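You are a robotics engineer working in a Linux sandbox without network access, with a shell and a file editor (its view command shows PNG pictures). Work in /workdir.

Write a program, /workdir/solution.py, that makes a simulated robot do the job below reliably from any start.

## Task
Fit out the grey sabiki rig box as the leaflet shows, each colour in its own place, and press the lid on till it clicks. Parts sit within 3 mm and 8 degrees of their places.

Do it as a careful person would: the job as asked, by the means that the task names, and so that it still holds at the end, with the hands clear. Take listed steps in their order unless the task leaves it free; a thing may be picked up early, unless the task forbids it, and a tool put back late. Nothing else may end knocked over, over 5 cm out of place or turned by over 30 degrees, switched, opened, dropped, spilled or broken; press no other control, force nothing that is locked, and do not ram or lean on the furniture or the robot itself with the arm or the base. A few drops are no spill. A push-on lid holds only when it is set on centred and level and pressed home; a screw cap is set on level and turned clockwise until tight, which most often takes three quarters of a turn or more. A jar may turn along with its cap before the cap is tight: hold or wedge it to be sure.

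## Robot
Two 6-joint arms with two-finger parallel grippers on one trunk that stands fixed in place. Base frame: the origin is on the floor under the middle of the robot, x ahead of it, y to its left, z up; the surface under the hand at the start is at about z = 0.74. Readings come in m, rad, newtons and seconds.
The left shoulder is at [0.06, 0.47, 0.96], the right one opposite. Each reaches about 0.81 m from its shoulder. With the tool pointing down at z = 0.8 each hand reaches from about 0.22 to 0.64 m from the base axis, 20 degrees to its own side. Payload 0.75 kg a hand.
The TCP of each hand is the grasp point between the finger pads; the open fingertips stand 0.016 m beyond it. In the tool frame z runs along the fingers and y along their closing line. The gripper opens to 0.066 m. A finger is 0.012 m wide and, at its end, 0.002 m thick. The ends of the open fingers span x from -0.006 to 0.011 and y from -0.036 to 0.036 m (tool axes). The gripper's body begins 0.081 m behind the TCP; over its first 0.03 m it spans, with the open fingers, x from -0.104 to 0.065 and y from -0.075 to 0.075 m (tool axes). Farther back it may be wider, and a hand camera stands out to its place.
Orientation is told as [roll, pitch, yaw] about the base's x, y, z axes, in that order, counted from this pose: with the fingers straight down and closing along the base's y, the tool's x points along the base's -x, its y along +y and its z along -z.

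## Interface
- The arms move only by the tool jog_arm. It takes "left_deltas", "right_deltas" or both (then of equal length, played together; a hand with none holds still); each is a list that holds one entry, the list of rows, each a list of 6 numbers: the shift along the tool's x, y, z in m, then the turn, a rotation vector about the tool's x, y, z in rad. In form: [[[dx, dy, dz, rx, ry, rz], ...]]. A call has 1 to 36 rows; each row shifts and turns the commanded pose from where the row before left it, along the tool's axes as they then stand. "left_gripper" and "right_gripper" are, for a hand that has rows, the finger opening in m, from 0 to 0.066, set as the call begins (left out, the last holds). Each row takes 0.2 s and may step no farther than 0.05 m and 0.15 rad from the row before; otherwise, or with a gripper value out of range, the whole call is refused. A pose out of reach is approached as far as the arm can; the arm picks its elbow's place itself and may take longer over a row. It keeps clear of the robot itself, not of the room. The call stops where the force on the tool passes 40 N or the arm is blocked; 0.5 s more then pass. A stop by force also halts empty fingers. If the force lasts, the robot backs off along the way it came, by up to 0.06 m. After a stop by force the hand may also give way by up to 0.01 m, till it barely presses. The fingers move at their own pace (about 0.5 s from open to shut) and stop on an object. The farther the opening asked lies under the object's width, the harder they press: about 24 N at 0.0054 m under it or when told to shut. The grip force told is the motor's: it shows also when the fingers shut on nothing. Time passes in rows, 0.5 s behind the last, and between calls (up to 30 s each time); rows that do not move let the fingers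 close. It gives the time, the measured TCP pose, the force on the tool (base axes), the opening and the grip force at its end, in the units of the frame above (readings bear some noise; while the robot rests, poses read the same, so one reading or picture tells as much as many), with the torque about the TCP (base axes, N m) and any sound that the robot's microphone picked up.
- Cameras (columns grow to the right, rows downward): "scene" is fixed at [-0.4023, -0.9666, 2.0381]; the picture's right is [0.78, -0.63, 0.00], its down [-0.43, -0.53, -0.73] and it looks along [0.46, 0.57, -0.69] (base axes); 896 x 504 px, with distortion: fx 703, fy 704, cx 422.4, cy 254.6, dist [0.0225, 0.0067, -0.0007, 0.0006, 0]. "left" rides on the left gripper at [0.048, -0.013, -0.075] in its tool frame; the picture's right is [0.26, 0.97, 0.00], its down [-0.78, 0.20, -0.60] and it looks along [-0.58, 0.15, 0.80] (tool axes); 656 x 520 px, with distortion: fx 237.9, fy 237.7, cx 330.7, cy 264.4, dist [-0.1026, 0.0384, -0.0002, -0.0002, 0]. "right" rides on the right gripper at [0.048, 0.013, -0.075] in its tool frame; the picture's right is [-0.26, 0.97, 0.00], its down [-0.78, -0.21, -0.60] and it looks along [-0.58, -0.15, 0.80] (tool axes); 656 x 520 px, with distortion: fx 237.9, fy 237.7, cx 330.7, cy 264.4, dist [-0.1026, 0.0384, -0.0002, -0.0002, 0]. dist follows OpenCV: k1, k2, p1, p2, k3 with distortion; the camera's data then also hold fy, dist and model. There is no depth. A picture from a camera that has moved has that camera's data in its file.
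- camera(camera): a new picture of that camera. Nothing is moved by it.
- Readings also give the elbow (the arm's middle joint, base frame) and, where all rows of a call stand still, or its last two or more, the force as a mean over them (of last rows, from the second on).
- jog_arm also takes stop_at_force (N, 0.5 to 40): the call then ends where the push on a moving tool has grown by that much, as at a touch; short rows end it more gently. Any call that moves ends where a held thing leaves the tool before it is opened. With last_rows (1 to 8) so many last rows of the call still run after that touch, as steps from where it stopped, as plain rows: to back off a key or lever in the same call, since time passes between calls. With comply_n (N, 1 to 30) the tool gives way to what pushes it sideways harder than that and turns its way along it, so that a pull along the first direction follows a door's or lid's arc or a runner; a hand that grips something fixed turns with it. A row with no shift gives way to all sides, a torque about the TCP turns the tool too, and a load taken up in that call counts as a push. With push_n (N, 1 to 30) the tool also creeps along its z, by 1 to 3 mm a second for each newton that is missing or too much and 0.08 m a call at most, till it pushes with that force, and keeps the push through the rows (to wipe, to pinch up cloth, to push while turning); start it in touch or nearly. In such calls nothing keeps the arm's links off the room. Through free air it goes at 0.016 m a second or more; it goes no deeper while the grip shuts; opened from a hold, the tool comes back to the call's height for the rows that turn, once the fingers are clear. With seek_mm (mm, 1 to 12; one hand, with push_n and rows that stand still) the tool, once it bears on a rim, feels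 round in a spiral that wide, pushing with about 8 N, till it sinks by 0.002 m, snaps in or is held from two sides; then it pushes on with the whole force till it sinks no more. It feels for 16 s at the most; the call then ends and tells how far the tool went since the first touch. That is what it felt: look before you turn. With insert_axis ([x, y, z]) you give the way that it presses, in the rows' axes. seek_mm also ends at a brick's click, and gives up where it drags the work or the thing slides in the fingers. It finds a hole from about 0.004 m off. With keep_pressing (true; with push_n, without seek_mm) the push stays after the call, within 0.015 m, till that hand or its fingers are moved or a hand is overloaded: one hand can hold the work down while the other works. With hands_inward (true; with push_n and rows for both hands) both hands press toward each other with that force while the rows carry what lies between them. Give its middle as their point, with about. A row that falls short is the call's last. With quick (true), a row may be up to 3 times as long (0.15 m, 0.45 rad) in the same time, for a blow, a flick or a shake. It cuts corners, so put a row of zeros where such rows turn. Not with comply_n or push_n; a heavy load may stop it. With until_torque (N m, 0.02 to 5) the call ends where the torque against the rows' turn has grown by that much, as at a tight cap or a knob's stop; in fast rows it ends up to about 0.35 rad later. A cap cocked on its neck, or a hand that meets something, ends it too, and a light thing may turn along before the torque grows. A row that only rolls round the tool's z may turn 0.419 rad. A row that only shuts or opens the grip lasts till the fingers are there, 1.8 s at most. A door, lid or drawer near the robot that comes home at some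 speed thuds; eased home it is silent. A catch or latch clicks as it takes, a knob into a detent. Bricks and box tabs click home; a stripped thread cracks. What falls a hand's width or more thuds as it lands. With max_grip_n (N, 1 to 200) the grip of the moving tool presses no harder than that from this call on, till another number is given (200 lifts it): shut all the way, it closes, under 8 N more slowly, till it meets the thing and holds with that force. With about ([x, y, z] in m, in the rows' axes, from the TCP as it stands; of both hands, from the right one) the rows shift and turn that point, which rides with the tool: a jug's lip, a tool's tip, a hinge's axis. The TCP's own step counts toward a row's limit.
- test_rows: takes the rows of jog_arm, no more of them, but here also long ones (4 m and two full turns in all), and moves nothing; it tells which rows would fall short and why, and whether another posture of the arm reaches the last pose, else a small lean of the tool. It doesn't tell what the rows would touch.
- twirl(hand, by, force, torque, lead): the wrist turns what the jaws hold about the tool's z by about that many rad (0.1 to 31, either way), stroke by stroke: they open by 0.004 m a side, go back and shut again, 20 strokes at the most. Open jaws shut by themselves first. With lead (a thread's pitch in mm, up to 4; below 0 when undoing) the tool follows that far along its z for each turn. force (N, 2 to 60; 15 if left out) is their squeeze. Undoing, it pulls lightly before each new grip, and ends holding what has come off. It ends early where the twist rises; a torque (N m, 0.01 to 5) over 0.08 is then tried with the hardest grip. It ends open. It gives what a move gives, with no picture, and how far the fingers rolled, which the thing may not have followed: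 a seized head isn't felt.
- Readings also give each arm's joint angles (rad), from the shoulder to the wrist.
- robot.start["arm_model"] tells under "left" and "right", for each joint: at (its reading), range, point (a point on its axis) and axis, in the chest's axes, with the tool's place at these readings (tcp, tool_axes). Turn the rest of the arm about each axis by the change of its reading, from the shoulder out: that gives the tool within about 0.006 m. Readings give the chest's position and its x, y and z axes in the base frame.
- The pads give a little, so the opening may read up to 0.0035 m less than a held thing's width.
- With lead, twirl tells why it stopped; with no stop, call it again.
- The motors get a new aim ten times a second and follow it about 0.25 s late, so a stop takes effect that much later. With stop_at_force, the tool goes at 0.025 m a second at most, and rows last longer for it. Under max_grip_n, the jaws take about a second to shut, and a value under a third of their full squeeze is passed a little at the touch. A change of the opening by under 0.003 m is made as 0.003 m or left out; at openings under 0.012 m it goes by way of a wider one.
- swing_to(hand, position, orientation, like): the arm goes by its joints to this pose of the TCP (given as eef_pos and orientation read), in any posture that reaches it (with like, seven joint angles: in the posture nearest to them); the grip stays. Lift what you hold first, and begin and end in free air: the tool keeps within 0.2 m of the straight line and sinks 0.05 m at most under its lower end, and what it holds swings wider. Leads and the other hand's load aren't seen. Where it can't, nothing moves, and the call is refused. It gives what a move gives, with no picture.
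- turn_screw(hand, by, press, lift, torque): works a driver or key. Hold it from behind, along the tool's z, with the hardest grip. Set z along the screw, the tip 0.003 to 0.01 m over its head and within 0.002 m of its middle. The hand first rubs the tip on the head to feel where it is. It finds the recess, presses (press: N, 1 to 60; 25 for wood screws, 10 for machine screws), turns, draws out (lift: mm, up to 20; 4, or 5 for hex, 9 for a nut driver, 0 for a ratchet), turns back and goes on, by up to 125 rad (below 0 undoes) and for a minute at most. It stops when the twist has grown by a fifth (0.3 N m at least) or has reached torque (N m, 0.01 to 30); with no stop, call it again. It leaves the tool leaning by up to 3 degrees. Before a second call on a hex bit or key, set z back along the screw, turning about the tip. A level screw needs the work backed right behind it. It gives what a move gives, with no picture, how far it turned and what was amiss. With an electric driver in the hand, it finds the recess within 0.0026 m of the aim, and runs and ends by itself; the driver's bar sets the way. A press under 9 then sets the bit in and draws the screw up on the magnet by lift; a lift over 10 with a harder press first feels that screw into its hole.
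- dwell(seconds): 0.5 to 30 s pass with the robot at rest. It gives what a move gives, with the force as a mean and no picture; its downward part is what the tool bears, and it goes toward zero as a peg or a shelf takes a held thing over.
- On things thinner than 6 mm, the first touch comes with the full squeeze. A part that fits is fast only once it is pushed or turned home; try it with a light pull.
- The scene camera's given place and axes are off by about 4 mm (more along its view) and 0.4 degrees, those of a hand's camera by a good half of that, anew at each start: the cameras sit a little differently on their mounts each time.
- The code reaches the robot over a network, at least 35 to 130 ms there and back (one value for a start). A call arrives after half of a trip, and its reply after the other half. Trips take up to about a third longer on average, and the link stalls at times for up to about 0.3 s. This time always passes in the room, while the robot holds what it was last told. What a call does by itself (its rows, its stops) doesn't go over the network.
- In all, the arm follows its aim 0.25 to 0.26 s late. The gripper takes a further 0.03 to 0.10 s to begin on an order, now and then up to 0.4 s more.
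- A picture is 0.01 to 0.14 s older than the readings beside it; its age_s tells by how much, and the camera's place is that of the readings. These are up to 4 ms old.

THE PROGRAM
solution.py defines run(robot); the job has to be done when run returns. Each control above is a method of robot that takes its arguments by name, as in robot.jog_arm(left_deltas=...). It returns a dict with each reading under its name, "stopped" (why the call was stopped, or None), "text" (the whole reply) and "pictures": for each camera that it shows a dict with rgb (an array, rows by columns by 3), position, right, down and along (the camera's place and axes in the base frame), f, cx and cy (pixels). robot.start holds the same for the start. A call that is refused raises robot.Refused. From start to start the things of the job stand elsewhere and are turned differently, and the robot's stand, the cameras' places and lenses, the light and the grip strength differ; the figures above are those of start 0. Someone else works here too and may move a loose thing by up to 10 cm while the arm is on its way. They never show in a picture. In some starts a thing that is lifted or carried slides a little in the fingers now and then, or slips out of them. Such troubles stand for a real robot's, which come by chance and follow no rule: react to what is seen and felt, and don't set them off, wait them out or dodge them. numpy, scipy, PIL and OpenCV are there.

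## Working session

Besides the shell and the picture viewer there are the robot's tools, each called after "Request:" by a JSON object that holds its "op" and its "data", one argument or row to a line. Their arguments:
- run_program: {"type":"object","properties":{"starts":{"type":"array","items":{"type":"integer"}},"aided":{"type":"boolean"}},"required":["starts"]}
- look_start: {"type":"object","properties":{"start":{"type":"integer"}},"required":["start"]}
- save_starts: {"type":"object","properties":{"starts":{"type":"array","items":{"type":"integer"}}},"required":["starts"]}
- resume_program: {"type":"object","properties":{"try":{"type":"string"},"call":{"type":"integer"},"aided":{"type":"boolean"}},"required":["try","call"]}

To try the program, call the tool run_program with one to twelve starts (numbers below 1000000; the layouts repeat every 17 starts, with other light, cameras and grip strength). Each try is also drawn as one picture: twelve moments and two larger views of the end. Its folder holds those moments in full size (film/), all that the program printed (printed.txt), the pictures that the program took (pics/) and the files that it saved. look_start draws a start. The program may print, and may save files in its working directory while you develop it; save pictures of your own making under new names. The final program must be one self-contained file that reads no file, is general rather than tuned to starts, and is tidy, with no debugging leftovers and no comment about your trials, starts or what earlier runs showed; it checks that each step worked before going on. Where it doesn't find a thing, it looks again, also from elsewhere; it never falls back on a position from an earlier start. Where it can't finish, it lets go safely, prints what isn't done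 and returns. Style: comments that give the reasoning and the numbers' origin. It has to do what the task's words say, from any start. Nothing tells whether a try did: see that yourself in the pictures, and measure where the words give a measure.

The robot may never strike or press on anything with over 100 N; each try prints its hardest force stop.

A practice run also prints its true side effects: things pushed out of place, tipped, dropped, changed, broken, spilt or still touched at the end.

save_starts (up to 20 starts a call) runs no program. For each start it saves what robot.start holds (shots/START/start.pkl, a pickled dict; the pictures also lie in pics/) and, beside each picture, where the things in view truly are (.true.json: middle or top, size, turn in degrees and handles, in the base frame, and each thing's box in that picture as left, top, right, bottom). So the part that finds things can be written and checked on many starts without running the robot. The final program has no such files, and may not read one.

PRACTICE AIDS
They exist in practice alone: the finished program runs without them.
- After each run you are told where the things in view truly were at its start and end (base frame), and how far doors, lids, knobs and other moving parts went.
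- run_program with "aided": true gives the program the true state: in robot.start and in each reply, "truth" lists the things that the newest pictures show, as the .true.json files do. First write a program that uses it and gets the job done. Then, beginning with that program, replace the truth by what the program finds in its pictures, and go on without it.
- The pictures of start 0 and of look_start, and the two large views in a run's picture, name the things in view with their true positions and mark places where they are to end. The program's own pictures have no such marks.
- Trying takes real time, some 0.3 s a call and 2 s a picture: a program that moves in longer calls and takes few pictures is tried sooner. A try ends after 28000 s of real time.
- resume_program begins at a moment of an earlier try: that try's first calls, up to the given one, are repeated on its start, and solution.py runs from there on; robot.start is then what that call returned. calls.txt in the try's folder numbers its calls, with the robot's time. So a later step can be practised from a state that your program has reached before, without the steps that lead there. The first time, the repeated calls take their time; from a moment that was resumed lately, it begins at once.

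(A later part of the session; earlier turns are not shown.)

```bash
cd /workdir && cat src/85_work.py
```

```text
# ------------------------------------------------------------------ taking

def in_place(part):
    if part.pose is None or part.host is not None and part.host.pose is None:
        return False
    return np.less(part.error(part.pose, part.place), part.tolerance).all()


def clear_of(terrain, tool, opening, height):
    """The tool's pose raised till the fingers stand this high over all that is near them."""
    return raised(tool, max(height - terrain.room(tool[None], finger_points(opening, 0), 5)[0], 0))


def poking_pose(bench, point, *but):
    """The arm and the tool's pose that set the shut fingertips on a point, leaning no more than the reach asks."""
    tools = products(spins(Z, 24), np.array([turn(lean * DEG * Y) for lean in range(-50, 51, 5)])) @ pose(axes=TOOL_DOWN)
    lower_edge = np.where(tools[:, 2, :1] > 0, (-1.2, 0, 15.7), (8.8, 0, 15.7))
    tools[:, :3, 3] = point - np.einsum("nij,nj->ni", tools[:, :3, :3], lower_edge)
    costs = np.array([rate(arm, bench.terrain(*but), pose(8 * Z) @ tools, 0)[0] + 0.15 * (arm is not bench.working)
                      for arm in bench.arms])
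    if not np.isfinite(costs.min()):
        raise Setback("it is out of reach")
    side, number = np.unravel_index(costs.argmin(), costs.shape)
    return bench.arms[side], tools[number]


def dislodge(bench, part):
    """Rake the top of a part that cannot be gripped with the shut fingertips, another way each time."""
    points, terrain = carry(part.pose, part.shape.points), bench.terrain(part)
    top = points[points[:, 2] > points[:, 2].max() - 10]
    righting = unit(-part.pose[:3, 2] * [1, 1, 0] - 0.1 * X)
    ways = [rotation(angle * DEG * Z) @ righting for angle in (0, 180, 90, -90, 45, -45, 135, -135)]
    # First come the ways in which it neither meets something nor falls off an edge, and the one that would right it.
    ways.sort(key=lambda way: abs(terrain.room(pose(25 * way)[None], points, 1)[0]) > 3)
    try:
        for way in np.roll(ways, -count_near(part.mirages, part.pose), 0):
            start, end = (top.mean(0) + far * way for far in (((top - top.mean(0)) @ way).min() - 14, 16))
            start[2] = end[2] = max(top[:, 2].min(), terrain.under(np.linspace(start, end, 20), 10).max() + 4)
            if start[2] < top[:, 2].max() - 3:
                arm, tool = poking_pose(bench, start, part)
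                bench.travel(arm, raised(tool, 25), 0)
                bench.check(arm, arm.land(tool, then=line(tool, pose(end - start) @ tool, 2.5), stop_at_force=25))
                bench.check(arm, arm.shift(raised(arm.tool, 35)))
                return
    finally:
        part.lose(mirage=True)


def look_for(bench, part, view=None):
    if not bench.find(part, view):
        raise Setback("it is nowhere to be seen")
    if in_place(part) and not part.snaps:
        raise Setback("it is in its place after all")


def approach(bench, part):
    """Bring open fingers above a grip on the part. Returns the route, the arm and the grip's number."""
    choice, vouched = None, False
    for _ in range(6):
        if part.pose is None:
            look_for(bench, part)
        route = Route(part, bench.arms, bench.terrain(part))
        choice = route.pick(bench.working, choice)
        if choice is None:
            dislodge(bench, part)
            raise Setback("the fingers have no room around it")
        arm, grip = choice
        for height in (28, 5):
            planned = part.pose
            goal = planned @ part.grips[grip]
            part.tried = arm, goal
            opening = rate(arm, route.terrain, goal[None], part.widths[grip], route.short)[1][0]
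            if not opening:
                break
            above = clear_of(bench.terrain(), goal, opening, height)
            if height > 10:
                bench.travel(arm, above, opening)
            else:
                bench.check(arm, arm.land(above, opening=opening))
            view = bench.look(arm)
            if not bench.see(view, part, (0, 1.5, 2, part.footing), (0, 6, 10, part.footing)) and not vouched:
                # It has been moved, or it just hardly shows in the hand's shadow: views from around it tell which.
                look_for(bench, part, view)
                vouched = np.less(part.error(part.pose, planned), (2, 3)).all()
                break
            if part.ambiguous:
                bench.reconsider(view, part)
            read_label(view, part)
            part.pose = part.twin_nearest(part.pose, planned)       # so that the grip keeps its number
            distance, angle = part.error(part.pose, planned)
            if distance > height / 2 or angle > height:
                break
            # Wide open fingers need no second look from close by.
            if height < 10 or opening - part.widths[grip] > 9 and distance < 2 and angle < 3:
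                return route, arm, grip
    raise Setback("it is never where it was last seen")


def take(bench, part):
    """Shut the fingers on the part and find out how it sits in them. Returns the route and the arm."""
    route, arm, grip = approach(bench, part)
    goal, width, opening = part.pose @ part.grips[grip], part.widths[grip], arm.gap
    above = clear_of(bench.terrain(), goal, opening, 5)
    # The fingertips may come to rest on something. But ribs between them have to be passed over as they shut.
    wide, shut = (route.terrain.room(goal[None], finger_points(gap, gap), 0.9)[0] for gap in (opening, width))
    goal = raised(goal, np.clip(0.3 - shut if shut < wide - 1 else -3 - wide, 0, route.short))
    bench.check(arm, arm.land(above, then=line(above, goal, 3.5)))
    if arm.miss(goal, TIPS)[1] > 4.5 + route.short / 2:
        bench.check(arm, arm.shift(raised(above, 10)))
        part.ambiguous = True
        raise Setback("a finger came down on something")
    arm.set_fingers(0, max_grip_n=part.squeeze)
    gap = arm.gap
    if not max(width - 4.5, 0.6) < gap < width + 2.5:
        arm.set_fingers(opening)
        bench.check(arm, arm.shift(raised(above, 10)))
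        part.lose(mirage=gap < 0.6)
        raise Setback(f"the fingers shut to {gap:.1f} mm on {width:.1f} mm")

    # Between sides that differ by 2 mm, as the carton's do, the opening decides better than any picture.
    for alike in part.look_alikes(part.pose):
        other = width + 2 * (np.abs(goal[:3, 1] @ alike[:3, :3]) - np.abs(goal[:3, 1] @ part.pose[:3, :3])) @ part.half
        if part.axis is None and abs(other - gap) < abs(width - gap) - 1:
            part.pose, width = alike, other
    planned = inverse(part.pose) @ goal

    # The pads centre the part and square it up; along them it stays as the picture shows it.
    bench.see(bench.look(arm), part, (0, 1, 3, (max(part.footing[0], 1), part.footing[1])))
    slid = inverse(arm.tool) @ part.pose @ planned @ pose(PAD)
    in_plane = pose(slid[:3, 3] * [1, 0, 1], rotation(rotvec(slid) * Y))
    arm.load = Load(part, in_plane @ pose(-PAD) @ inverse(planned), width, gap)
    return route, arm


# ------------------------------------------------------------------ placing

# Where the camera says a part is lined up and yet it sits on a rim, these shifts (mm) are tried in turn.
GROPING = [step()] * 3 + [step(*(1.3 * level(angle))[:2]) for angle in (180, 90, 270, 0)]


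class Slid(Exception):
    """The part has moved so far in the fingers that the plan has to be made anew."""


class Setting:
    """Sets the part that an arm holds into a berth."""

    # How much better a slip has to match: more than chance can gain, or less once the part has failed to go in.
    UNLIKELY, LIKELY = 0.17, 0.08
    ASTRAY = 4.5        # mm; more than any berth's play, so the part has caught on a rim and tips in the fingers
    HOST_PLAY = np.array([1.2, 2, 0.3, 0.5 * DEG, 0.5 * DEG, 1.2 * DEG])

    def __init__(self, bench, arm, route, berth, final):
        self.bench, self.arm, self.route, self.berth = bench, arm, route, berth
        self.load, self.part, self.planned = arm.load, arm.load.part, arm.load.pose
        self.host = self.part.host if final else None
        self.final, self.spare = final, self.part.spare if final else route.short
        self.seat = inverse(self.host.pose) @ berth.pose if self.host else berth.pose

    @property
    def target(self):
        """The berth's pose; a round part keeps the spin that it has."""
        target = self.host.pose @ self.seat if self.host else self.seat
        return self.part.twin_nearest(target, self.arm.tool @ self.load.pose)

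    def tool_at(self, offset):
        return nudged(self.target, offset) @ inverse(self.load.pose)

    def miss(self, offset):
        """How far the part's underside is from a step of the way: sideways, and in height."""
        corners = self.part.half * np.array(list(itertools.product((-1, 1), repeat=3)))
        underside = corners[np.argsort(corners @ self.target[2, :3])[:4]]
        return self.arm.miss(self.tool_at(offset), carry(self.load.pose, underside))

    def look(self, margin):
        view = self.bench.look(self.arm)
        self.bench.see_load(self.arm, view, margin)
        if self.host:
            self.bench.see(view, self.host, (0, 0.5, 0.5, LEVEL))
            # The errors of many looks must not add up to much more than the host's play in its bay.
            off = difference(self.host.pose, self.host.place)
            self.host.pose = nudged(self.host.place, off.clip(-self.HOST_PLAY, self.HOST_PLAY))
        distance, angle = self.part.error(self.load.pose, self.planned)
        if distance > 6 or angle > 6:
            raise Slid

    def hover(self):
        """Arrive high enough that neither the arm's error nor a slip on the way makes the part touch."""
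        tool = nudged(self.berth.pose, self.berth.way[0] + step(z=13)) @ inverse(self.load.pose)
        room = self.route.terrain.room(tool[None], self.arm.load_points(), 5)[0]
        self.bench.travel(self.arm, raised(tool, max(8 - room, 0)))
        self.look(self.UNLIKELY)

    def line_up(self, margin):
        """Rehearse the way down to just above the rim, so that the arm's sag there is known."""
        entry = self.berth.way[0]
        for _ in range(2):
            self.bench.check(self.arm, self.arm.land(self.tool_at(entry)))
            self.look(margin)
            sideways, height = self.miss(entry)
            if sideways < 1.5 and abs(height) < 2:
                break

    def passes(self, offset):
        """Whether the part has got down to a step of the way, if need be after a light rub on what it met."""
        ceiling = self.berth.ceiling(offset[2]) - offset[2]
        sideways, height = self.miss(offset)
        if height > ceiling and sideways < self.ASTRAY and not self.bench.clicked(self.part):
            touching = offset + step(z=height - 2)
            ring = [self.tool_at(touching + step(*(1.6 * level(angle))[:2])) for angle in range(0, 405, 45)]
            down = line(self.tool_at(touching), self.tool_at(offset + step(z=-2.5)), 2)
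            self.bench.check(self.arm, self.arm.follow(ring + down, sinking=True))
            sideways, height = self.miss(offset)
        return height <= ceiling and (sideways < self.ASTRAY or not self.berth.rims) or self.bench.clicked(self.part)

    def go_in(self, aside):
        arm = self.arm
        way = [offset + aside for offset in self.berth.way]
        tools = [self.tool_at(offset) for offset in way]
        for number in range(1, len(way)):
            path = line(tools[number - 1], tools[number], 1.3 if way[number][2] > min(self.berth.rims, default=0) - 9 else 2.5)
            if self.berth.wag and way[number][2] > 5:
                path = line(tools[number - 1], tools[number], 0.7)
                wags = self.berth.wag * DEG * np.sin(np.arange(len(path))[::-1] * np.pi / 2)
                path = [tool @ turn(wag * Z) for tool, wag in zip(path, wags)]
            self.bench.check(arm, arm.land(tools[0], then=path) if number == 1 else arm.follow(path, sinking=True))
            if not self.passes(way[number]):
                self.bench.check(arm, arm.shift(tools[0], pace=4))
                return False
        return True

    def let_go(self):
        arm, part, bench = self.arm, self.part, self.bench
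        opening = rate(arm, self.route.terrain, self.tool_at(step())[None], self.load.width, self.spare)[1][0]
        opening = max(opening, opening_for(self.load.width, 1.5))
        felt_high = self.miss(step())[1] > 2.5      # friction may stop it there, but so may a corner on the rail
        part.pose, part.footing = self.target, SLOTTED if self.berth.depth else LEVEL
        arm.set_fingers(opening)
        arm.load = None
        bench.check(arm, arm.shift(clear_of(bench.terrain(), arm.tool, opening, 15), pace=4))
        if self.final and not bench.clicked(part):
            confirm(bench, part, bench.look(arm))
            if felt_high and in_place(part) and not part.snaps:
                review(bench, [part], bench.views_around(part.pose))

    def carry_out(self):
        """Returns whether the part went in."""
        self.hover()
        for number, aside in enumerate(GROPING):
            if number or self.berth.wag:
                self.line_up(self.LIKELY if number else self.UNLIKELY)
            if self.go_in(aside):
                self.let_go()
                return True
        return False


def inspect(bench, part, suspects=()):
    """Look at a part in its berth from three sides. It counts as there unless it is seen to be otherwise."""
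    seat = part.pose
    found = bench.examine(part, Sighting(seat, SLOTTED), suspects)
    if found.edges < part.least_score + 0.05:
        if not bench.find(part):
            part.pose, part.footing = seat, SLOTTED
    elif part.error(found.pose, seat)[1] > 45 or found.footing == PERCHED and found.pose[2, 3] > seat[2, 3] - 1:
        part.pose, part.footing = found.pose, found.footing


def confirm(bench, part, view):
    """See that a part sits where it was felt to go and not on a rim."""
    read_label(view, part)
    expected, others = part.pose, bench.around(part)
    guesses = [(0, 1, 1.5, SLOTTED)] + [(height, 1.5, 3, PERCHED) for height in (6, 12, 18)] + [(0, 5, 10, PERCHED)]
    seated, *perched = (fit_at_rest(view, part, raised(expected, height), others, *doubts) for height, *doubts in guesses)
    part.pose = seated.pose
    if not in_place(part) or seated.score < max(0.4, max(match.score for match in perched) - 0.08):
        part.pose = expected
        inspect(bench, part, [match.pose for match in perched])


def review(bench, parts, views):
    """See from several sides that parts sit all the way down, as one camera cannot. A closer look settles any doubt."""
    for part in parts:
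        if views and in_place(part):
            others = bench.around(part)
            seated = fit_in_stereo(views, part, others, resting(part, 1, 2, SLOTTED))
            # With its front or rear edge on the 6 mm rail, a part of the front row is 3 mm high and tipped by 10 degrees.
            perched = max((fit_in_stereo(views, Body(part.shape, nudged(part.pose, step(z=3, about_y=tip))), others, spread(2, 6))
                           for tip in (0, 10, -10)), key=lambda match: match.score)
            high = perched.score > seated.score + 0.15 and perched.pose[2, 3] > part.pose[2, 3] + 1.8
            if high or seated.count > 60 and seated.score < 0.43:
                inspect(bench, part, [perched.pose] + [raised(part.pose, height) for height in (5, 10)])


def put_aside(bench, arm):
    """Lay the load on the bare board just as it is held."""
    part, terrain = arm.load.part, bench.terrain()
    points = np.vstack([arm.load_points(), finger_points(opening_for(arm.load.width, 7), 0), BODY_POINTS])
    here = (arm.tool @ arm.load.pose)[:3, 3]
    tools = np.array([pose(spot_at - here + 100 * Z) @ arm.tool for spot_at, _ in terrain.free_spots()])
    tools[:, 2, 3] += 2 - terrain.room(tools, points, 5)
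    tool = tools[(posture_cost(arm, tools).clip(0, 99) + tools[:, 2, 3] / 10).argmin()]
    bench.travel(arm, tool)
    arm.set_fingers(opening_for(arm.load.width, 7))
    part.pose, arm.load = arm.tool @ arm.load.pose, None
    bench.check(arm, arm.shift(raised(arm.tool, 50)))
    part.lose()


def empty_hands(bench):
    for arm in bench.arms:
        if arm.load:
            put_aside(bench, arm)


def put(bench, arm, route):
    """Set the load in its place, or where it can be taken with a better grip."""
    for _ in range(5):
        choice = route.berth_for(arm)
        if choice is None:
            break
        try:
            if Setting(bench, arm, route, *choice).carry_out():
                return
            route.rule_out(choice[0])
        except Slid:
            continue
    raise Setback("it does not go in as it is held")


def fit(bench, part):
    """Bring a part to its place. Returns whether it is seen to be there."""
    setbacks = 0
    for _ in range(9):
        if in_place(part) or bench.clicked(part) or setbacks > 4:
            break
        lost_at = part.last
        try:
            empty_hands(bench)
            route, arm = take(bench, part)
            put(bench, arm, route)
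        except (Setback, bench.robot.Refused) as setback:
            print(f"{part.name}: {setback}")
            part.grudges += [part.tried] if part.tried else []
            setbacks += 1 + (part.pose is None and part.last is lost_at)      # a vain search of the whole table counts double
    return in_place(part) or bench.clicked(part)


# ------------------------------------------------------------------ the job

def press_home(bench, lid, y):
    """Press on the lid's handle, harder and harder till it clicks. Returns whether the lid is felt to be seated."""
    arm, touching = poking_pose(bench, carry(lid.place, (0, y, lid.half[2])))
    bench.travel(arm, raised(touching, 15), 0)
    bench.look(arm)
    bench.check(arm, arm.land(raised(touching, -2)))
    seated = True
    # The robot stops a push at 40 N, but only a moment later: the last step gets to about 45 N.
    for force in (10, 15, 20, 25, 30, 34, 37, 50):
        if bench.clicked(lid) or arm.bear_down(force):
            break
        # A seated lid's handle is felt up to 2 mm high; one with a side on the lip, 5 mm.
        sideways, height = arm.miss(touching, TIPS)
        seated = force > 10 or height < 3.5
        if sideways > 12 or not seated:
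            break
    bench.check(arm, arm.shift(raised(touching, 25), pace=4))
    return seated


def do_job(bench):
    """Returns the names of what is not done."""
    bench.get_ready()
    bench.survey()
    *contents, lid = bench.parts
    for _ in range(4):
        for group in bench.steps[:-1]:
            if group[0].host and not bench.box_views:
                bench.picture_box()
            # Within a step the order is free, and a part that is hemmed in may have room once the others are in.
            failed = [part for part in group if not fit(bench, part)]
            if not all(fit(bench, part) for part in failed):
                return [part.name for part in bench.parts if not in_place(part)]
        # A later part may have dragged an earlier one up.
        review(bench, contents, list(filter(None, (bench.look_at((-35, y), 125) for y in (75, 0, -75)))))
        if not all(map(in_place, contents)):
            continue
        for arm in bench.arms:
            arm.clicked = False
        if fit(bench, lid):
            # In the middle, and if need be toward each end.
            seated = all(bench.clicked(lid) or press_home(bench, lid, y) for y in (0, 25, -25))
            if bench.clicked(lid):
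                return []
            if seated:      # it may hold without having been heard, and would then lift the box
                return ["the lid's click"]
            take(bench, lid)
        empty_hands(bench)      # off with the lid, for another look at what is under it
    return [part.name for part in bench.parts if not in_place(part)]


def run(robot):
    bench = Bench(robot)
    try:
        undone = do_job(bench)
        print("Not done: " + ", ".join(undone) if undone else "The box is fitted out and shut.")
    except (Setback, robot.Refused) as setback:
        print(f"Not done: {setback}")
    for _ in range(3):
        try:
            empty_hands(bench)
            bench.park()
            return
        except (Setback, robot.Refused) as setback:
            print(f"The hands are not clear yet: {setback}")
```

```bash
cd /workdir && grep -E "CASE|RESULT|TRUE|pick|PRINT|dislodge" runs/034_start9/log.txt | cut -c1-220 | head -60; echo ------; grep -E "CASE|RESULT|TRUE|pick|PRINT|dislodge" runs/034_start4/log.txt | cut -c1-220 | head -60
```

```text
  19   40.2  pick sinker rack ('left', 0, 29.8, 0)
  45   97.0  pick 16 mm sinker ('left', 958, 16.0, 0)
  53  117.4 CASE 16 mm sinker moving [-8.  0. 56.]
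  62  139.6    TRUE [-14. -24.  21.] 132.0 104
  62  139.6    TRUE [-14. -24.  21.] 132.0 104
  69  157.6    TRUE [-14. -24.  21.] 132.0 104
  69  157.6  pick 16 mm sinker ('left', 549, 16.0, 3)
  79  186.4  pick 16 mm sinker ('left', 84, 16.0, 0)
  92  217.4 RESULT 16 mm sinker True [-33.  28.  34.] -102.0 0
  92  217.4  pick 14 mm sinker ('left', 288, 14.0, 0)
 100  236.4 CASE 14 mm sinker  [-25.  34.  69.]
 106  247.6    TRUE [-19.  42.  56.] -93.0 0
 106  247.6  pick 14 mm sinker ('right', 361, 14.0, 3)
 109  264.0    TRUE [-19.  42.  56.] -93.0 0
 116  283.4    TRUE [-19.  42.  56.] -93.0 0
 116  283.4  pick 14 mm sinker ('left', 382, 14.0, 0)
 128  309.3 RESULT 14 mm sinker True [-32.  49.  34.] -91.0 0
 128  309.3  pick 12 mm sinker ('left', 576, 12.0, 0)
 136  329.9 CASE 12 mm sinker moving [-18.  18.  67.]
 145  352.2    TRUE [-19.  35.  56.] -93.0 0
 145  352.2  pick 12 mm sinker ('right', 3531, 43.0, 3)
 153  374.1    TRUE [-19.  35.  56.] -93.0 0
 153  374.1  pick 12 mm sinker ('right', 3531, 43.0, 3)
 155  385.2  pick 12 mm sinker ('right', 3531, 43.0, 7.5)
 163  402.4 PRINT 12 mm sinker: the fingers shut to 0.0 mm on 43.0 mm
 169  416.0    TRUE [-20.  35.  56.] -93.0 0
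 176  435.9    TRUE [-20.  35.  56.] -93.0 0
 176  435.9  pick 12 mm sinker ('left', 670, 12.0, 0)
 182  453.6 PRINT 12 mm sinker: it slipped out of the fingers
 188  464.4    TRUE [-32.  86.  40.] 0.0 90
 188  464.4  pick 12 mm sinker ('left', 83, 12.0, 3)
 194  484.9 PRINT 12 mm sinker: it slipped out of the fingers
 202  501.9    TRUE [-32.  85.  40.] -1.0 90
 202  501.9  pick 12 mm sinker ('left', 83, 12.0, 3)
 215  537.6 RESULT 12 mm sinker True [-32.  70.  34.] -163.0 0
 215  537.6  pick 10 mm sinker ('left', 576, 10.0, 0)
 223  560.2 CASE 10 mm sinker  [-20.  35.  68.]
 229  571.0    TRUE [-21.  38.  56.] -90.0 0
 229  571.0  pick 10 mm sinker ('right', 3192, 10.0, 3)
 234  595.0    TRUE [-21.  38.  56.] -90.0 0
 234  595.0    TRUE [-21.  38.  56.] -90.0 0
 241  611.6    TRUE [-21.  38.  56.] -90.0 0
 241  611.6  pick 10 mm sinker ('left', 670, 10.0, 0)
 253  640.0 RESULT 10 mm sinker True [-32.  92.  34.] -89.0 0
------
  19   40.0  pick sinker rack ('left', 0, 29.8, 0)
  47  105.6  pick 16 mm sinker ('left', 1246, 16.0, 0)
  55  125.6 CASE 16 mm sinker moving [-5.  9. 68.]
  67  147.1    TRUE [18. 31. 32.] -168.0 41
  67  147.1    TRUE [18. 31. 32.] -168.0 41
  73  158.2    TRUE [18. 31. 32.] -168.0 41
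  73  158.2  pick 16 mm sinker ('left', 1525, 16.0, 0)
  93  200.1 RESULT 16 mm sinker True [-24.  25.  35.] 179.0 5
  93  200.1  pick 14 mm sinker ('left', 288, 14.0, 0)
 101  222.0 CASE 14 mm sinker moving [-28.  -9.  71.]
 109  241.9    TRUE [-118.  -51.    7.] -156.0 90
 109  241.9    TRUE [-118.  -51.    7.] -156.0 90
 115  256.3    TRUE [-118.  -51.    7.] -156.0 90
 124  281.4    TRUE [-118.  -51.    7.] -156.0 90
 130  296.1    TRUE [-118.  -51.    7.] -156.0 90
 138  314.8    TRUE [-118.  -51.    7.] -156.0 90
 147  336.9    TRUE [-118.  -51.    7.] -156.0 90
 156  356.8    TRUE [-118.  -51.    7.] -156.0 90
 165  377.5    TRUE [-118.  -51.    7.] -156.0 90
 174  401.1    TRUE [-118.  -51.    7.] -156.0 90
 183  421.4    TRUE [-118.  -51.    7.] -156.0 90
 183  421.4  pick 14 mm sinker ('left', 3536, 43.0, 3)
 186  436.3  pick 14 mm sinker ('left', 3528, 43.0, 7.5)
 188  445.0  pick 14 mm sinker ('right', 373, 14.0, 7.5)
 193  467.7  pick 14 mm sinker ('right', 85, 14.0, 7.5)
 208  505.9    TRUE [-118.  -51.    7.] -156.0 90
 208  505.9    TRUE [-118.  -51.    7.] -156.0 90
 215  524.6    TRUE [-118.  -51.    7.] -156.0 90
 223  545.7    TRUE [-118.  -51.    7.] -156.0 90
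 232  570.0    TRUE [-118.  -51.    7.] -156.0 90
 241  591.6    TRUE [-118.  -51.    7.] -156.0 90
 244  601.4    TRUE [-118.  -51.    7.] -156.0 90
 244  601.4  pick 14 mm sinker None
 247  620.3 PRINT 14 mm sinker: the fingers have no room around it
 247  620.3    TRUE [-118.  -51.    7.] -156.0 90
 254  638.4    TRUE [-118.  -51.    7.] -156.0 90
 257  650.5    TRUE [-118.  -51.    7.] -156.0 90
 267  675.4    TRUE [-118.  -51.    7.] -156.0 90
 275  692.7    TRUE [-118.  -51.    7.] -156.0 90
 283  711.4    TRUE [-118.  -51.    7.] -156.0 90
 283  711.4  pick 14 mm sinker ('right', 265, 14.0, 3)
 291  736.8    TRUE [-118.  -51.    7.] -156.0 90
 291  736.8  pick 14 mm sinker ('right', 265, 14.0, 3)
 301  769.7  pick 14 mm sinker ('right', 84, 14.0, 3)
 308  789.5 PRINT 14 mm sinker: a finger came down on something
 308  789.5  pick 14 mm sinker ('right', 84, 14.0, 3)
 312  800.1 PRINT 14 mm sinker: a finger came down on something
 312  800.1  pick 14 mm sinker ('right', 84, 14.0, 3)
 316  811.8 PRINT 14 mm sinker: a finger came down on something
 316  811.8  pick 14 mm sinker ('right', 3178, 14.0, 3)
 330  853.1 PRINT 14 mm sinker: it slipped out of the fingers
 330  853.1 RESULT 14 mm sinker False [-164.  114.    7.] -5.0 90
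```

```bash
cd /workdir && sed -n '/CASE 14 mm/,$p' runs/034_start4/log.txt | grep -vE "^ *[0-9]+ +[0-9.]+ +(locate|  *see|look)" | cut -c1-200 | grep -E "examine|pick|PRINT|TRUE|search|found|rake" | head -80
```

```text
 107  234.2    search 14 mm sinker 1.04 [167.4  -8.8 -11. ] z[-0.1 -1.   0. ] x[ 1.  -0.1 -0. ] (0.3, 0.1)
 107  234.2    search 14 mm sinker 1.10 [ 73.5 466.1 -11. ] z[-0.1   0.99  0.  ] x[-0.99 -0.1  -0.  ] (0.3, 0.1)
 109  241.9    examine 14 mm sinker 0.16/0.35 [  4.5 379.8  13.1] z[ 0.9  -0.42 -0.07] x[ 0.42  0.91 -0.  ] (4, 1.5) hunch [ 73.5 466.1 -11. ] z[-0.1   0.99  0.  ] x[-0.99 -0.1  -0.  ]
 109  241.9    TRUE [-118.  -51.    7.] -156.0 90
 109  241.9    examine 14 mm sinker 0.40/0.74 [-57.6  -6.1  17.7] z[ 0.   -1.   -0.01] x[ 1.    0.   -0.01] (4, 1.5) hunch [-28.2  -8.8  71.4] z[ 0.01 -0.    1.  ] x[ 1.   -0.   -0.01]
 109  241.9    TRUE [-118.  -51.    7.] -156.0 90
 115  256.3    search 14 mm sinker 1.03 [21.4 27.3  9.3] z[ 1.   -0.02  0.06] x[0.02 1.   0.  ] (4, 1.5)
 115  256.3    search 14 mm sinker 1.16 [ 1.9 32.8 25.6] z[0.01 0.03 1.  ] x[ 1.    0.01 -0.01] (4, 1.5)
 115  256.3    search 14 mm sinker 1.18 [26.1 53.6 11. ] z[-1.    0.04  0.06] x[-0.04 -1.    0.02] (4, 1.5)
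 115  256.3    examine 14 mm sinker 0.31/0.49 [-16.3  19.5  50.5] z[-0.97  0.24  0.04] x[-0.24 -0.97  0.  ] (4, 1.5) hunch [26.1 53.6 11. ] z[-1.    0.04  0.06] x[-0.04 -1.    0.02]
 115  256.3    TRUE [-118.  -51.    7.] -156.0 90
 117  263.9    search 14 mm sinker 1.17 [-126.3  -54.    21.5] z[0. 0. 1.] x[ 1.    0.02 -0.  ] (0.3, 0.1)
 124  281.4    examine 14 mm sinker 0.26/0.89 [-128.3  -49.8   19.4] z[ 0.19 -0.36  0.91] x[ 0.67 -0.64 -0.39] (4, 1.5) hunch [-126.3  -54.    21.5] z[0. 0. 1.] x[ 1.    0.02 -0.  ]
 124  281.4    TRUE [-118.  -51.    7.] -156.0 90
 126  287.0    search 14 mm sinker 0.61 [  57.9 -299.4   21.5] z[ 0. -0.  1.] x[ 1. -0. -0.] (0.3, 0.1)
 130  296.1    examine 14 mm sinker 0.19/0.34 [  55.9 -300.9   21.5] z[ 0. -0.  1.] x[ 1. -0. -0.] (0.3, 0.1) hunch [  57.9 -299.4   21.5] z[ 0. -0.  1.] x[ 1. -0. -0.]
 130  296.1    TRUE [-118.  -51.    7.] -156.0 90
 132  301.5    search 14 mm sinker 1.25 [ 67.  -81.2   7. ] z[0. 1. 0.] x[-1.  0.  0.] (0.3, 0.1)
 138  314.8    examine 14 mm sinker 0.30/0.67 [ 154.7 -120.9   -5.5] z[-0.8   0.42  0.43] x[-0.46 -0.89  0.01] (4, 1.5) hunch [ 67.  -81.2   7. ] z[0. 1. 0.] x[-1.  0.  0.]
 138  314.8    TRUE [-118.  -51.    7.] -156.0 90
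 141  324.7    search 14 mm sinker 0.85 [-205.1  365.9  -11. ] z[ 0.05 -1.   -0.  ] x[1.   0.05 0.  ] (0.3, 0.1)
 147  336.9    examine 14 mm sinker 0.16/0.35 [-167.   335.3   19.3] z[-0.84 -0.15  0.53] x[ 0.17 -0.99 -0.  ] (4, 1.5) hunch [-205.1  365.9  -11. ] z[ 0.05 -1.   -0.  ] x[1.   0.05 0.  ]
 147  336.9    TRUE [-118.  -51.    7.] -156.0 90
 150  345.6    search 14 mm sinker 1.06 [-202.7 -281.9  -11. ] z[-0.  1. -0.] x[-1. -0. -0.] (0.3, 0.1)
 156  356.8    examine 14 mm sinker 0.03/0.10 [-199.1 -283.8  -11. ] z[-0.05  1.   -0.  ] x[-1.   -0.05 -0.  ] (0.3, 0.1) hunch [-202.7 -281.9  -11. ] z[-0.  1. -0.] x[-1. -0. -0.]
 156  356.8    TRUE [-118.  -51.    7.] -156.0 90
 159  366.1    search 14 mm sinker 0.93 [70.1 89.1  7. ] z[-0.04  1.    0.  ] x[-1.   -0.04 -0.  ] (0.3, 0.1)
 165  377.5    examine 14 mm sinker 0.18/0.25 [76.8 85.7  7. ] z[-0.03  1.    0.  ] x[-1.   -0.03  0.  ] (0.3, 0.1) hunch [70.1 89.1  7. ] z[-0.04  1.    0.  ] x[-1.   -0.04 -0.  ]
 165  377.5    TRUE [-118.  -51.    7.] -156.0 90
 168  387.6    search 14 mm sinker 1.17 [ 65.3 -99.1   7. ] z[-0.05 -1.   -0.  ] x[ 1.   -0.05  0.  ] (0.3, 0.1)
 174  401.1    examine 14 mm sinker 0.18/0.28 [ 71.3 -98.3   7. ] z[ 0.03 -1.    0.  ] x[ 1.    0.03 -0.  ] (0.3, 0.1) hunch [ 65.3 -99.1   7. ] z[-0.05 -1.   -0.  ] x[ 1.   -0.05  0.  ]
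 174  401.1    TRUE [-118.  -51.    7.] -156.0 90
 177  410.6    search 14 mm sinker 1.00 [ -2.7 373.2   7. ] z[ 1. -0. -0.] x[0. 1. 0.] (0.3, 0.1)
 183  421.4    examine 14 mm sinker 0.22/0.42 [ -3.8 371.6   7. ] z[ 1.    0.03 -0.  ] x[-0.03  1.    0.  ] (0.3, 0.1) hunch [ -2.7 373.2   7. ] z[ 1. -0. -0.] x[0. 1. 0.]
 183  421.4    TRUE [-118.  -51.    7.] -156.0 90
 183  421.4  pick 14 mm sinker ('left', 3536, 43.0, 3)
 186  436.3  pick 14 mm sinker ('left', 3528, 43.0, 7.5)
 188  445.0  pick 14 mm sinker ('right', 373, 14.0, 7.5)
 193  467.7  pick 14 mm sinker ('right', 85, 14.0, 7.5)
 202  492.3    search 14 mm sinker 1.19 [-143.7  -54.     7. ] z[-1.   -0.06  0.  ] x[ 0.06 -1.    0.  ] (0.3, 0.1)
 208  505.9    examine 14 mm sinker 0.32/0.96 [-132.9  -42.    19.9] z[-0.41  0.9   0.14] x[-0.91 -0.42 -0.01] (4, 1.5) hunch [-143.7  -54.     7. ] z[-1.   -0.06  0.  ] x[ 0.06 -1.    0.  ]
 208  505.9    TRUE [-118.  -51.    7.] -156.0 90
 208  505.9    examine 14 mm sinker 0.37/0.70 [-58.2   4.6  18.5] z[-0.  1. -0.] x[-1. -0. -0.] (4, 1.5) hunch [-49.5  -3.1  14.1] z[-0.01 -1.    0.09] x[ 1.   -0.01  0.  ]
 208  505.9    TRUE [-118.  -51.    7.] -156.0 90
 215  524.6    search 14 mm sinker 0.96 [22.2 -2.2 10.9] z[ 1.    0.02 -0.07] x[-0.02  1.    0.  ] (4, 1.5)
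 215  524.6    search 14 mm sinker 1.19 [  7.5 -28.4  11.4] z[-1.   -0.   -0.04] x[ 0. -1.  0.] (4, 1.5)
 215  524.6    search 14 mm sinker 1.24 [19.9 54.1 11.9] z[-1.    0.03 -0.01] x[-0.03 -1.   -0.  ] (4, 1.5)
 215  524.6    examine 14 mm sinker 0.27/0.48 [-21.7  15.6  52. ] z[-0.66  0.75  0.07] x[-0.75 -0.66 -0.  ] (4, 1.5) hunch [19.9 54.1 11.9] z[-1.    0.03 -0.01] x[-0.03 -1.   -0.  ]
 215  524.6    TRUE [-118.  -51.    7.] -156.0 90
 217  532.5    search 14 mm sinker 1.23 [-167.1  346.8    7. ] z[ 0.01  1.   -0.  ] x[-1.    0.01  0.  ] (0.3, 0.1)
 223  545.7    examine 14 mm sinker 0.12/0.26 [-163.   351.8    7. ] z[-0.01  1.   -0.  ] x[-1.   -0.01  0.  ] (0.3, 0.1) hunch [-167.1  346.8    7. ] z[ 0.01  1.   -0.  ] x[-1.    0.01  0.  ]
 223  545.7    TRUE [-118.  -51.    7.] -156.0 90
 225  552.0    search 14 mm sinker 1.16 [ 64. -63.   7.] z[-0.01  1.   -0.  ] x[-1.   -0.01  0.  ] (0.3, 0.1)
 232  570.0    examine 14 mm sinker 0.32/0.67 [149.8 -55.4  -6. ] z[ 0.77 -0.08 -0.63] x[0.1  0.99 0.  ] (4, 1.5) hunch [ 64. -63.   7.] z[-0.01  1.   -0.  ] x[-1.   -0.01  0.  ]
 232  570.0    TRUE [-118.  -51.    7.] -156.0 90
 235  580.1    search 14 mm sinker 0.80 [-51.2 261.9  21.5] z[0. 0. 1.] x[ 1.  0. -0.] (0.3, 0.1)
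 241  591.6    examine 14 mm sinker 0.27/0.43 [-51.6 260.9  35.2] z[-0.14  0.76  0.63] x[-0.98 -0.18 -0.  ] (4, 1.5) hunch [-51.2 261.9  21.5] z[0. 0. 1.] x[ 1.  0. -0.]
 241  591.6    TRUE [-118.  -51.    7.] -156.0 90
 244  601.4    search 14 mm sinker 1.10 [ 168.4 -115.1  -11. ] z[-0.01  1.    0.  ] x[-1.   -0.01 -0.  ] (0.3, 0.1)
 244  601.4    examine 14 mm sinker 0.55/1.10 [ 168.4 -115.1  -11. ] z[-0.01  1.    0.  ] x[-1.   -0.01 -0.  ] (0.3, 0.1) hunch [ 168.4 -115.1  -11. ] z[-0.01  1.    0.  ] x[-1.   -0.01 -0.  ]
 244  601.4    TRUE [-118.  -51.    7.] -156.0 90
 244  601.4  pick 14 mm sinker None
 247  620.3 PRINT 14 mm sinker: the fingers have no room around it
 247  620.3    examine 14 mm sinker 0.00/0.00 [ 168.4 -115.1  -11. ] z[-0.01  1.    0.  ] x[-1.   -0.01 -0.  ] (4, 1.5) hunch [ 168.4 -115.1  -11. ] z[-0.01  1.    0.  ] x[-1.   -0.01 -0.  ]
 247  620.3    TRUE [-118.  -51.    7.] -156.0 90
 254  638.4    search 14 mm sinker 0.97 [ 7.2 -2.7 13.8] z[-0.97  0.06 -0.24] x[-0.07 -1.   -0.  ] (4, 1.5)
 254  638.4    search 14 mm sinker 1.22 [ 5.6  0.8 12.2] z[-1.    0.02  0.09] x[-0.02 -1.   -0.01] (4, 1.5)
 254  638.4    search 14 mm sinker 1.30 [21.8 53.9 11.1] z[-1.    0.01 -0.  ] x[-0.01 -1.    0.  ] (4, 1.5)
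 254  638.4    examine 14 mm sinker 0.47/0.69 [ 3.4 55.  28.2] z[-0.95 -0.06  0.32] x[ 0.07 -1.    0.  ] (4, 1.5) hunch [21.8 53.9 11.1] z[-1.    0.01 -0.  ] x[-0.01 -1.    0.  ]
 254  638.4    TRUE [-118.  -51.    7.] -156.0 90
 257  650.5    search 14 mm sinker 0.89 [170.2 -36.3 -11. ] z[0. 1. 0.] x[-1.  0. -0.] (0.3, 0.1)
 257  650.5    examine 14 mm sinker 0.44/0.89 [170.2 -36.3 -11. ] z[0. 1. 0.] x[-1.  0. -0.] (0.3, 0.1) hunch [170.2 -36.3 -11. ] z[0. 1. 0.] x[-1.  0. -0.]
 257  650.5    TRUE [-118.  -51.    7.] -156.0 90
 261  661.3    search 14 mm sinker 1.20 [ 64.4 -80.2   7. ] z[0.05 1.   0.  ] x[-1.    0.05  0.  ] (0.3, 0.1)
 267  675.4    examine 14 mm sinker 0.24/0.34 [ 71.  -76.4   7. ] z[ 0.  1. -0.] x[-1.  0.  0.] (0.3, 0.1) hunch [ 64.4 -80.2   7. ] z[0.05 1.   0.  ] x[-1.    0.05  0.  ]
 267  675.4    TRUE [-118.  -51.    7.] -156.0 90
 269  681.3    search 14 mm sinker 1.12 [-202.8 -284.   -11. ] z[ 0.  1. -0.] x[-1.  0. -0.] (0.3, 0.1)
 275  692.7    examine 14 mm sinker 0.02/0.03 [-201.1 -283.9  -11. ] z[-0.04  1.   -0.  ] x[-1.   -0.04 -0.  ] (0.3, 0.1) hunch [-202.8 -284.   -11. ] z[ 0.  1. -0.] x[-1.  0. -0.]
 275  692.7    TRUE [-118.  -51.    7.] -156.0 90
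 277  700.1    search 14 mm sinker 1.24 [-121.2  -43.5    7. ] z[-0.41  0.91 -0.  ] x[-0.91 -0.41  0.  ] (0.3, 0.1)
```

```bash
cd /workdir && cat src/80_bench.py; cat dev/e11.py
```

```text
# ------------------------------------------------------------------ the bench

class Bench:
    """What is known of the table and the arms, and the looks and trips that it takes to keep that up."""

    # Spots whose views from 220 mm overlap and together cover the board and the table around it.
    LOOKOUTS = ((-100, 200), (-140, 10), (-130, -230), (100, -170), (100, 40), (110, 250), (0, -380), (-60, 380))

    def __init__(self, robot):
        self.robot, self.kit = robot, Body(kit_shape())
        self.steps = leaflet_steps()
        self.parts = [part for group in self.steps for part in group]
        self.arms = [Arm(robot, side) for side in ("right", "left")]
        self.fixtures, self.ground = [self.kit], None
        self.working = None     # the arm that is out over the board
        self.box_views = []     # views of the box before any sinker is carried over it, each with its arm

    def standing(self, *but):
        but += tuple(arm.load.part for arm in self.arms if arm.load)
        return [part for part in self.parts if part.pose is not None and part not in but]

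    def around(self, *but):
        return self.fixtures + self.standing(*but)

    def terrain(self, *but):
        return Terrain(self.standing(*but), self.ground)

    def clicked(self, part):
        return part.snaps and any(arm.clicked for arm in self.arms)

    # -- getting ready

    def picture(self, camera):
        return View(self.robot.camera(camera=camera)["pictures"][camera])

    def fit_mount(self, arm):
        """Find where the camera sits on the hand from the outline of the fingers, wide open and nearly shut."""
        cov = spread(2.2, 0.2)      # the makers' figures
        for opening in (20, WIDE_OPEN):
            arm.set_fingers(opening)
            view = self.picture(arm.side)
            view.pose = arm.mount
            match = fit_camera(view, arm.fingers(np.eye(4)), [], arm.mount, cov)
            if match.score > 0.4:
                arm.mount, cov = match.pose, match.cov

    def get_ready(self):
        view = View(self.robot.start["pictures"]["scene"])
        for arm in self.arms:
            arm.swing(arm.parked)
        kit_in_base = locate_kit(view, self.kit)
        if kit_in_base is None:
            view = self.picture("scene")
            kit_in_base = locate_kit(view, self.kit)
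        if kit_in_base is None:
            raise Setback("the box is not to be seen")
        easel = locate_easel(view, self.kit)
        self.fixtures += [easel] if easel else []
        self.ground = Terrain(self.fixtures)
        for arm in self.arms:
            self.fit_mount(arm)
            arm.calibration = Calibration(arm.links, kit_in_base, arm.q)

    # -- looking

    def look(self, arm):
        """A picture of the hand's camera, placed by the kit in it. The arm's calibration learns from it."""
        view = self.picture(arm.side)
        # The first match is searched for widely, and all later ones build on it. So it has to be a good one.
        doubts, toll, least = ((0, 0.1, 0.4), 0.08, 0.3) if arm.calibration.learnt else ((0.5, 1, 1, 1.5, 1.5), 0, 0.42)
        trials = []
        for doubt in doubts:
            calibration = copy.copy(arm.calibration)
            calibration.loosen(doubt)
            tool = calibration.tool(arm.q)
            view.pose = tool @ arm.mount
            match = fit_camera(view, [self.kit], self.around()[1:], tool, calibration.spread(arm.q), arm.carried(tool))
            trials.append((match.score - toll * len(trials), match, calibration))
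            if match.score > 0.5:
                break
        _, match, calibration = max(trials, key=lambda trial: trial[0])
        if match.score > least:
            calibration.learn(arm.q, match)
            arm.calibration = calibration
            arm.q = calibration.joints(match.pose)      # finer than the joints read
        view.pose, view.hand = arm.tool @ arm.mount, arm.carried(arm.tool)
        return view

    def see(self, view, part, *guesses):
        """Bring a part's pose up to date. Returns whether it shows.

        A guess is a height over the last pose, a spread in place and in bearing, and a footing.
        A later guess has to earn its place by a clearly better match.
        """
        best, bar, others, last = None, part.least_score, self.around(part), part.pose
        for height, shift, yaw, footing in guesses:
            match = fit_at_rest(view, part, raised(last, height), others, shift, yaw, footing)
            if match.score > bar and match.count >= 12:
                best, bar = match, match.score + 0.08
                part.pose, part.footing = match.pose, footing
            bar = max(bar, part.least_score + 0.1)
            if bar > 0.8:
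                break
        return best is not None

    def see_load(self, arm, view, margin):
        """Bring the pose of the part in the fingers up to date. A slip has to match better by the margin.

        One camera can hardly tell how far a small part is. But the pads leave it free only in their own plane,
        so the likely slips are tried one by one: along the fingers, downward, round the pads, and any of these.
        """
        tool, load = arm.tool, arm.load
        down = unit(-tool[2, :3] * [1, 0, 1])
        slips = [(far * way, (0.5, 0.3, 2.5), 2) for way in [Z] + [down] * bool(down[2] < 0.97) for far in (-4, 4, 10)]
        slips += [(0 * Z, (0.8, 0.3, 1.5), 12), (6 * down, (0.8, 0.3, 3), 12), (4 * down, (4, 0.4, 5), 10)]
        rocking = min(1.2, 0.6 / load.part.shape.radius / DEG)      # a grip that holds lets no end move far
        trials = [(load.seat, (0.5, 0.3, 0.6), rocking)] + [(pose(slip) @ load.gripped, *rest) for slip, *rest in slips]
        bar = load.part.least_score
        for number, (where, shift, angle) in enumerate(trials):
            body = Body(load.part.shape, tool @ where)
            cov = spread(shift, (0.7, angle, 0.7), tool, body.pose[:3, 3] - carry(tool, PAD))
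            match = fit_body(view, body, self.around(), cov, arm.fingers(tool))
            found = inverse(tool) @ match.pose
            between_pads = number == 0 or abs(carry(found @ inverse(load.gripped), PAD)[1]) < 1.5
            if match.score > bar and match.count >= 12 and between_pads:
                load.pose, load.seat = found, found if number else load.seat
                bar = match.score + (0.04 if number else margin)
            if bar > 0.8:
                break
        view.hand = arm.carried(tool)

    # -- trips

    def travel(self, arm, goal, opening=None):
        """Go up, across above everything, and down to a pose of the tool."""
        if self.working not in (None, arm):
            self.park()
        self.working = arm
        if not arm.aim_known:
            self.check(arm, arm.shift(raised(arm.tool, max(150 - arm.tool[2, 3], 0))))
            arm.swing(arm.q)
        points = np.vstack([BODY_POINTS, finger_points(max(arm.gap, opening or 0), 0), arm.load_points()])
        start, end, terrain = arm.tool, raised(goal, arm.DROP), self.terrain()
        q_from, q_to = arm.calibration.joints(np.array([start, end]))
        distance = np.linalg.norm((end - start)[:2, 3])
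        # The bearing goes the way of the joints, so that the wrist never meets its stops.
        shares = np.r_[0, eased(int(max(distance / (18 if arm.load else 32), np.abs(q_to - q_from).max() / 0.11)) + 2)]
        path = np.array([pose(start[:3, 3] + share * (end - start)[:3, 3],
                              arm.calibration.tool(q_from + share * (q_to - q_from))[:3, :3]) for share in shares])
        path[:, 2, 3] = min(start[2, 3], end[2, 3])
        path[0], path[-1] = start, end
        lifts = (8 - terrain.room(path, points, 9)).clip(0)
        if distance > 25 and arm.load and all(part.pose is not None for part in self.parts):
            # A part is carried low, as it would bounce and roll away if it fell from high up.
            lifts[:-1] = (12 - terrain.room(path[:-1], points, 10)).clip(0)
        elif distance > 25:
            lifts = np.maximum(lifts, [TRAVEL_Z - carry(tool, points)[:, 2].min() for tool in path])
        heights = path[:, 2, 3] + lifts
        # One crest and no dips, since the arm cuts corners.
        heights = np.minimum(np.maximum.accumulate(heights), np.maximum.accumulate(heights[::-1])[::-1])
        path[:, 2, 3] = np.maximum(heights, np.maximum(np.r_[heights[1:], 0], np.r_[0, heights[:-1]]))
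        # A part is drawn out of its holder slowly.
        drawn = raised(start, min(path[0, 2, 3] - start[2, 3], 18))
        rise = line(start, drawn, 4) + line(drawn, path[0], 12) if arm.load else line(start, path[0], 12)
        self.check(arm, arm.land(goal, rise + list(path), opening=opening))

    def check(self, arm, stopped):
        """Raise a setback if a move did not run to its end or the load has gone."""
        if arm.load and (arm.gap < 0.4 * arm.load.gap or "left the tool" in (stopped or "")):
            part, here, arm.load = arm.load.part, arm.tool @ arm.load.pose, None
            part.ambiguous = True
            if np.linalg.norm((here - part.pose)[:2, 3]) > 10:      # else it has most likely fallen back where it was
                part.pose = here
                part.lose()
            raise Setback("it slipped out of the fingers")
        if stopped:
            raise Setback(stopped)

    def park(self):
        arm = self.working
        if arm is not None:
            self.travel(arm, arm.calibration.tool(arm.parked))
            self.working = None

    def look_at(self, spot, distance, arm=None):
        """A view with the spot in the upper part of the picture, which the fingers leave free; None if out of reach."""
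        own_side = self.arms[int(spot[1] > 20)]
        for arm in [arm] if arm else [self.working or own_side, own_side] if abs(spot[1]) < 100 else [own_side]:
            for lean in range(0, 50, 5):
                tool = pose((*spot[:2], 0), rotation(-lean * DEG * Y) @ TOOL_DOWN)
                tool = tool @ pose(-arm.mount[:3, 3] * [1, 1, 0] - distance * Z)
                if posture_cost(arm, tool[None])[0] < 0.15 and tool[0, 3] < 20:     # no farther out, for the easel's sake
                    self.travel(arm, tool, WIDE_OPEN)
                    return self.look(arm)
        return None

    def picture_box(self):
        """A sinker that falls into the box is grey on grey. It will show only against these views."""
        views = (self.look_at((-25, y), 125) for y in (-50, 20, 90))
        self.box_views = [(view, self.working) for view in views if view]

    def look_again(self, before, arm):
        self.travel(arm, before.pose @ inverse(arm.mount), WIDE_OPEN)
        view = self.look(arm)
        view.before = before
        return view

    def first_look(self, arm, spots):
        """Look from high up till the arm knows where it is."""
        for spot in spots:
            view = self.look_at(spot, 220, arm)
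            if arm.calibration.learnt:
                return view
        raise Setback(f"the {arm.side} hand's camera does not make out the kit")

    # -- finding

    def sort_winders(self, view, winders):
        """Tell which winder stands where in their stand, by the colours of their flanges."""
        tints = Tints(view, self.around())
        pixels = np.stack(np.meshgrid(*(np.arange(0, size, 2) for size in view.size)), -1).reshape(-1, 2)
        _, colour, owner = cast(winders + self.fixtures + view.hand, view.eye, view.rays(pixels))
        flanges = [pixels[(owner == i) & (unit(colour) @ unit(winder.colour) > 0.999)] for i, winder in enumerate(winders)]
        if min(map(len, flanges)) < 10:
            raise Setback("the winders' stand is not to be seen")
        votes = np.array([[lookup(like, flange).mean() for flange in flanges]
                          for like in (tints.like(winder.colour) for winder in winders)])
        for winder, slot in zip(winders, linear_sum_assignment(-np.log(votes + 1e-9))[1]):
            winder.pose = winder.homes[slot].pose

    def sight(self, parts, views):
        """Search the views for these parts, till all are found for sure; else the best sighting counts."""
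        sightings = {part: Sighting() for part in parts}
        for view in filter(None, views):
            for part in parts:
                if sightings[part].score < Sighting.SURE:
                    others = self.around(part, *(other for other in parts if sightings[other].score < Sighting.SURE))
                    best = search(view, part, others, Terrain(others[len(self.fixtures):], self.ground), sightings[part])
                    sightings[part], part.pose, part.footing, part.ambiguous = best, best.pose, best.footing, True
            if all(sighting.score >= Sighting.SURE for sighting in sightings.values()):
                break

    def reconsider(self, view, part):
        """From afar, a part that stands may look like one that lies. So a close view is searched afresh."""
        hunch = Sighting(part.pose, part.footing, 0)
        best = search(view, part, self.around(part), self.terrain(part), hunch, hunch)
        part.pose, part.footing = best.pose, best.footing
        part.ambiguous = abs(best.pose[2, 3] - hunch.pose[2, 3]) > 3

    def views_around(self, where):
        """Close views of a spot from the left, the front and the right."""
        spots = where[:3, 3] * [1, 1, 0] + [(-25, 70, 0), (-85, 0, 0), (-25, -70, 0)]
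        return list(filter(None, (self.look_at(spot, 125) for spot in spots)))

    def examine(self, part, hunch, suspects=(), views=None):
        """The sighting that views from several sides make of a hunch."""
        views = views or self.views_around(hunch.pose)
        return Locator(views, part, self.around(part), self.terrain(part)).best(hunch, suspects) if views else hunch

    def find(self, part, view=None):
        """Look for a part around where it last was, then all over the table. Returns whether it shows."""
        def likeliest(views):
            hunch = Sighting(score=Sighting.FAINT)
            for each in filter(None, views):
                hunch = search(each, part, self.around(), self.terrain(), hunch, known=examined)
            return [] if hunch.pose is None else [hunch]

        def hunches():
            views = self.views_around(part.last)
            for near in likeliest([view] + views):
                yield near, views if np.linalg.norm((near.pose - part.last)[:2, 3]) < 25 else None
            yield Sighting(part.last, PERCHED, 0), views        # too far tipped, maybe, for the search to know it
            if part.host:
                views = [self.look_again(*pair) for pair in self.box_views]
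                examined.clear()
                yield from ((in_box, views) for in_box in likeliest(views))
            for spot in sorted(self.LOOKOUTS, key=lambda spot: np.linalg.norm(spot - part.last[:2, 3])):
                yield from ((far, None) for far in likeliest([self.look_at(spot, 220)]))

        part.lose()
        best, examined = Sighting(), []
        for hunch, views in hunches():
            found = self.examine(part, hunch, views=views)
            examined.append(hunch.pose[:3, 3])
            if found.score > best.score and found.edges > part.least_score:
                best = found
            if best.score > Sighting.SURE - 0.1:        # a match in three views is worth more than in one
                break
        part.pose, part.footing, part.ambiguous = best.pose, best.footing, False
        return part.pose is not None

    def survey(self):
        """Get a first idea of where everything is. Each part is looked at again before it is taken."""
        right, left = self.arms
        winders = [part for part in self.parts if len(part.homes) > 1]
        for part in self.parts:
            if part.homes:
                part.pose = part.homes[winders.index(part) if part in winders else 0].pose
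        views = [self.first_look(left, ((-100, 200), (-80, 60), (-130, 130)))]
        self.sort_winders(self.look_at((STAND_X, 250), 130) or views[0], winders)
        views.insert(0, self.first_look(right, ((-140, 10), (-60, -60), (-130, -130))))
        # The lid comes first, as it hides the most.
        loose = sorted((part for part in self.parts if not part.homes), key=lambda part: -part.shape.radius)
        self.sight(loose, itertools.chain(views, (self.look_at(spot, 220) for spot in self.LOOKOUTS[2:])))
def experiment(robot):
    b = Bench(robot); b.get_ready(); b.survey()
    rng = np.random.default_rng(int(robot.start['pictures']['scene']['rgb'].sum()) + 1)
    rack = b.parts[0]
    if not fit(b, rack): return
    b.picture_box(); _REC['box'] = [v.rec['n'] for v, _ in b.box_views]
    def truth(s):
        t = _ST['truth'][{16: 'thickest', 14: 'thick', 12: 'thin', 10: 'thinnest'}[int(s.name[:2])] + ' pencil sinker']
        return (1000 * np.array(t['centre']) - _ST['origin']).round(), t['yaw'], t['tilt']
    ex = Bench.examine
    def examine(bb, p, *a, **k):
        r = ex(bb, p, *a, **k)
        if 'mm' in p.name: log('   TRUE', *truth(p))
        return r
    Bench.examine = examine
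    for s in b.parts[1:5]:
        try:
            route, arm = take(b, s)
            x, y = (rng.uniform(-26, -14), rng.uniform(10, 70)) if rng.random() < 0.4 else (rng.uniform(-35, 0), rng.uniform(-30, 10))
            way, moving, z = unit([0.45, -1, 0]), rng.random() < 0.6, rng.uniform(10, 18)
            if s is b.parts[1] and _ST['start'] % 2: x, y, way, moving, z = -8, 0, X, True, 0
            where = route.berth_for(arm)[0].pose
            tool = pose(np.r_[x, y, 34 + 21.5 + z] - where[:3, 3]) @ where @ inverse(arm.load.pose)
            b.travel(arm, pose(-way * 14 * moving) @ tool)
            if moving: arm.follow(line(arm.tool, pose(way * 20) @ tool, 12), opening=arm.gap + 12)
            else: arm.set_fingers(arm.gap + 12)
            s.pose, arm.load = tool @ arm.load.pose, None
            s.lose(); s.ambiguous = True
            b.check(arm, arm.shift(raised(arm.tool, 30)))
            log('CASE', s.name, 'moving' * moving, s.last[:3, 3].round())
        except Setback as e:
            log('SETBACK', e); arm.load = None
        if not bench_find_once(b, s): break
        ok = fit(b, s)
        log('RESULT', s.name, ok, *truth(s))
        if not ok: break
    empty_hands(b); b.park()
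def bench_find_once(b, s):
    if s.pose is not None or b.find(s): return True
    log('RESULT', s.name, 'not found'); return False
```

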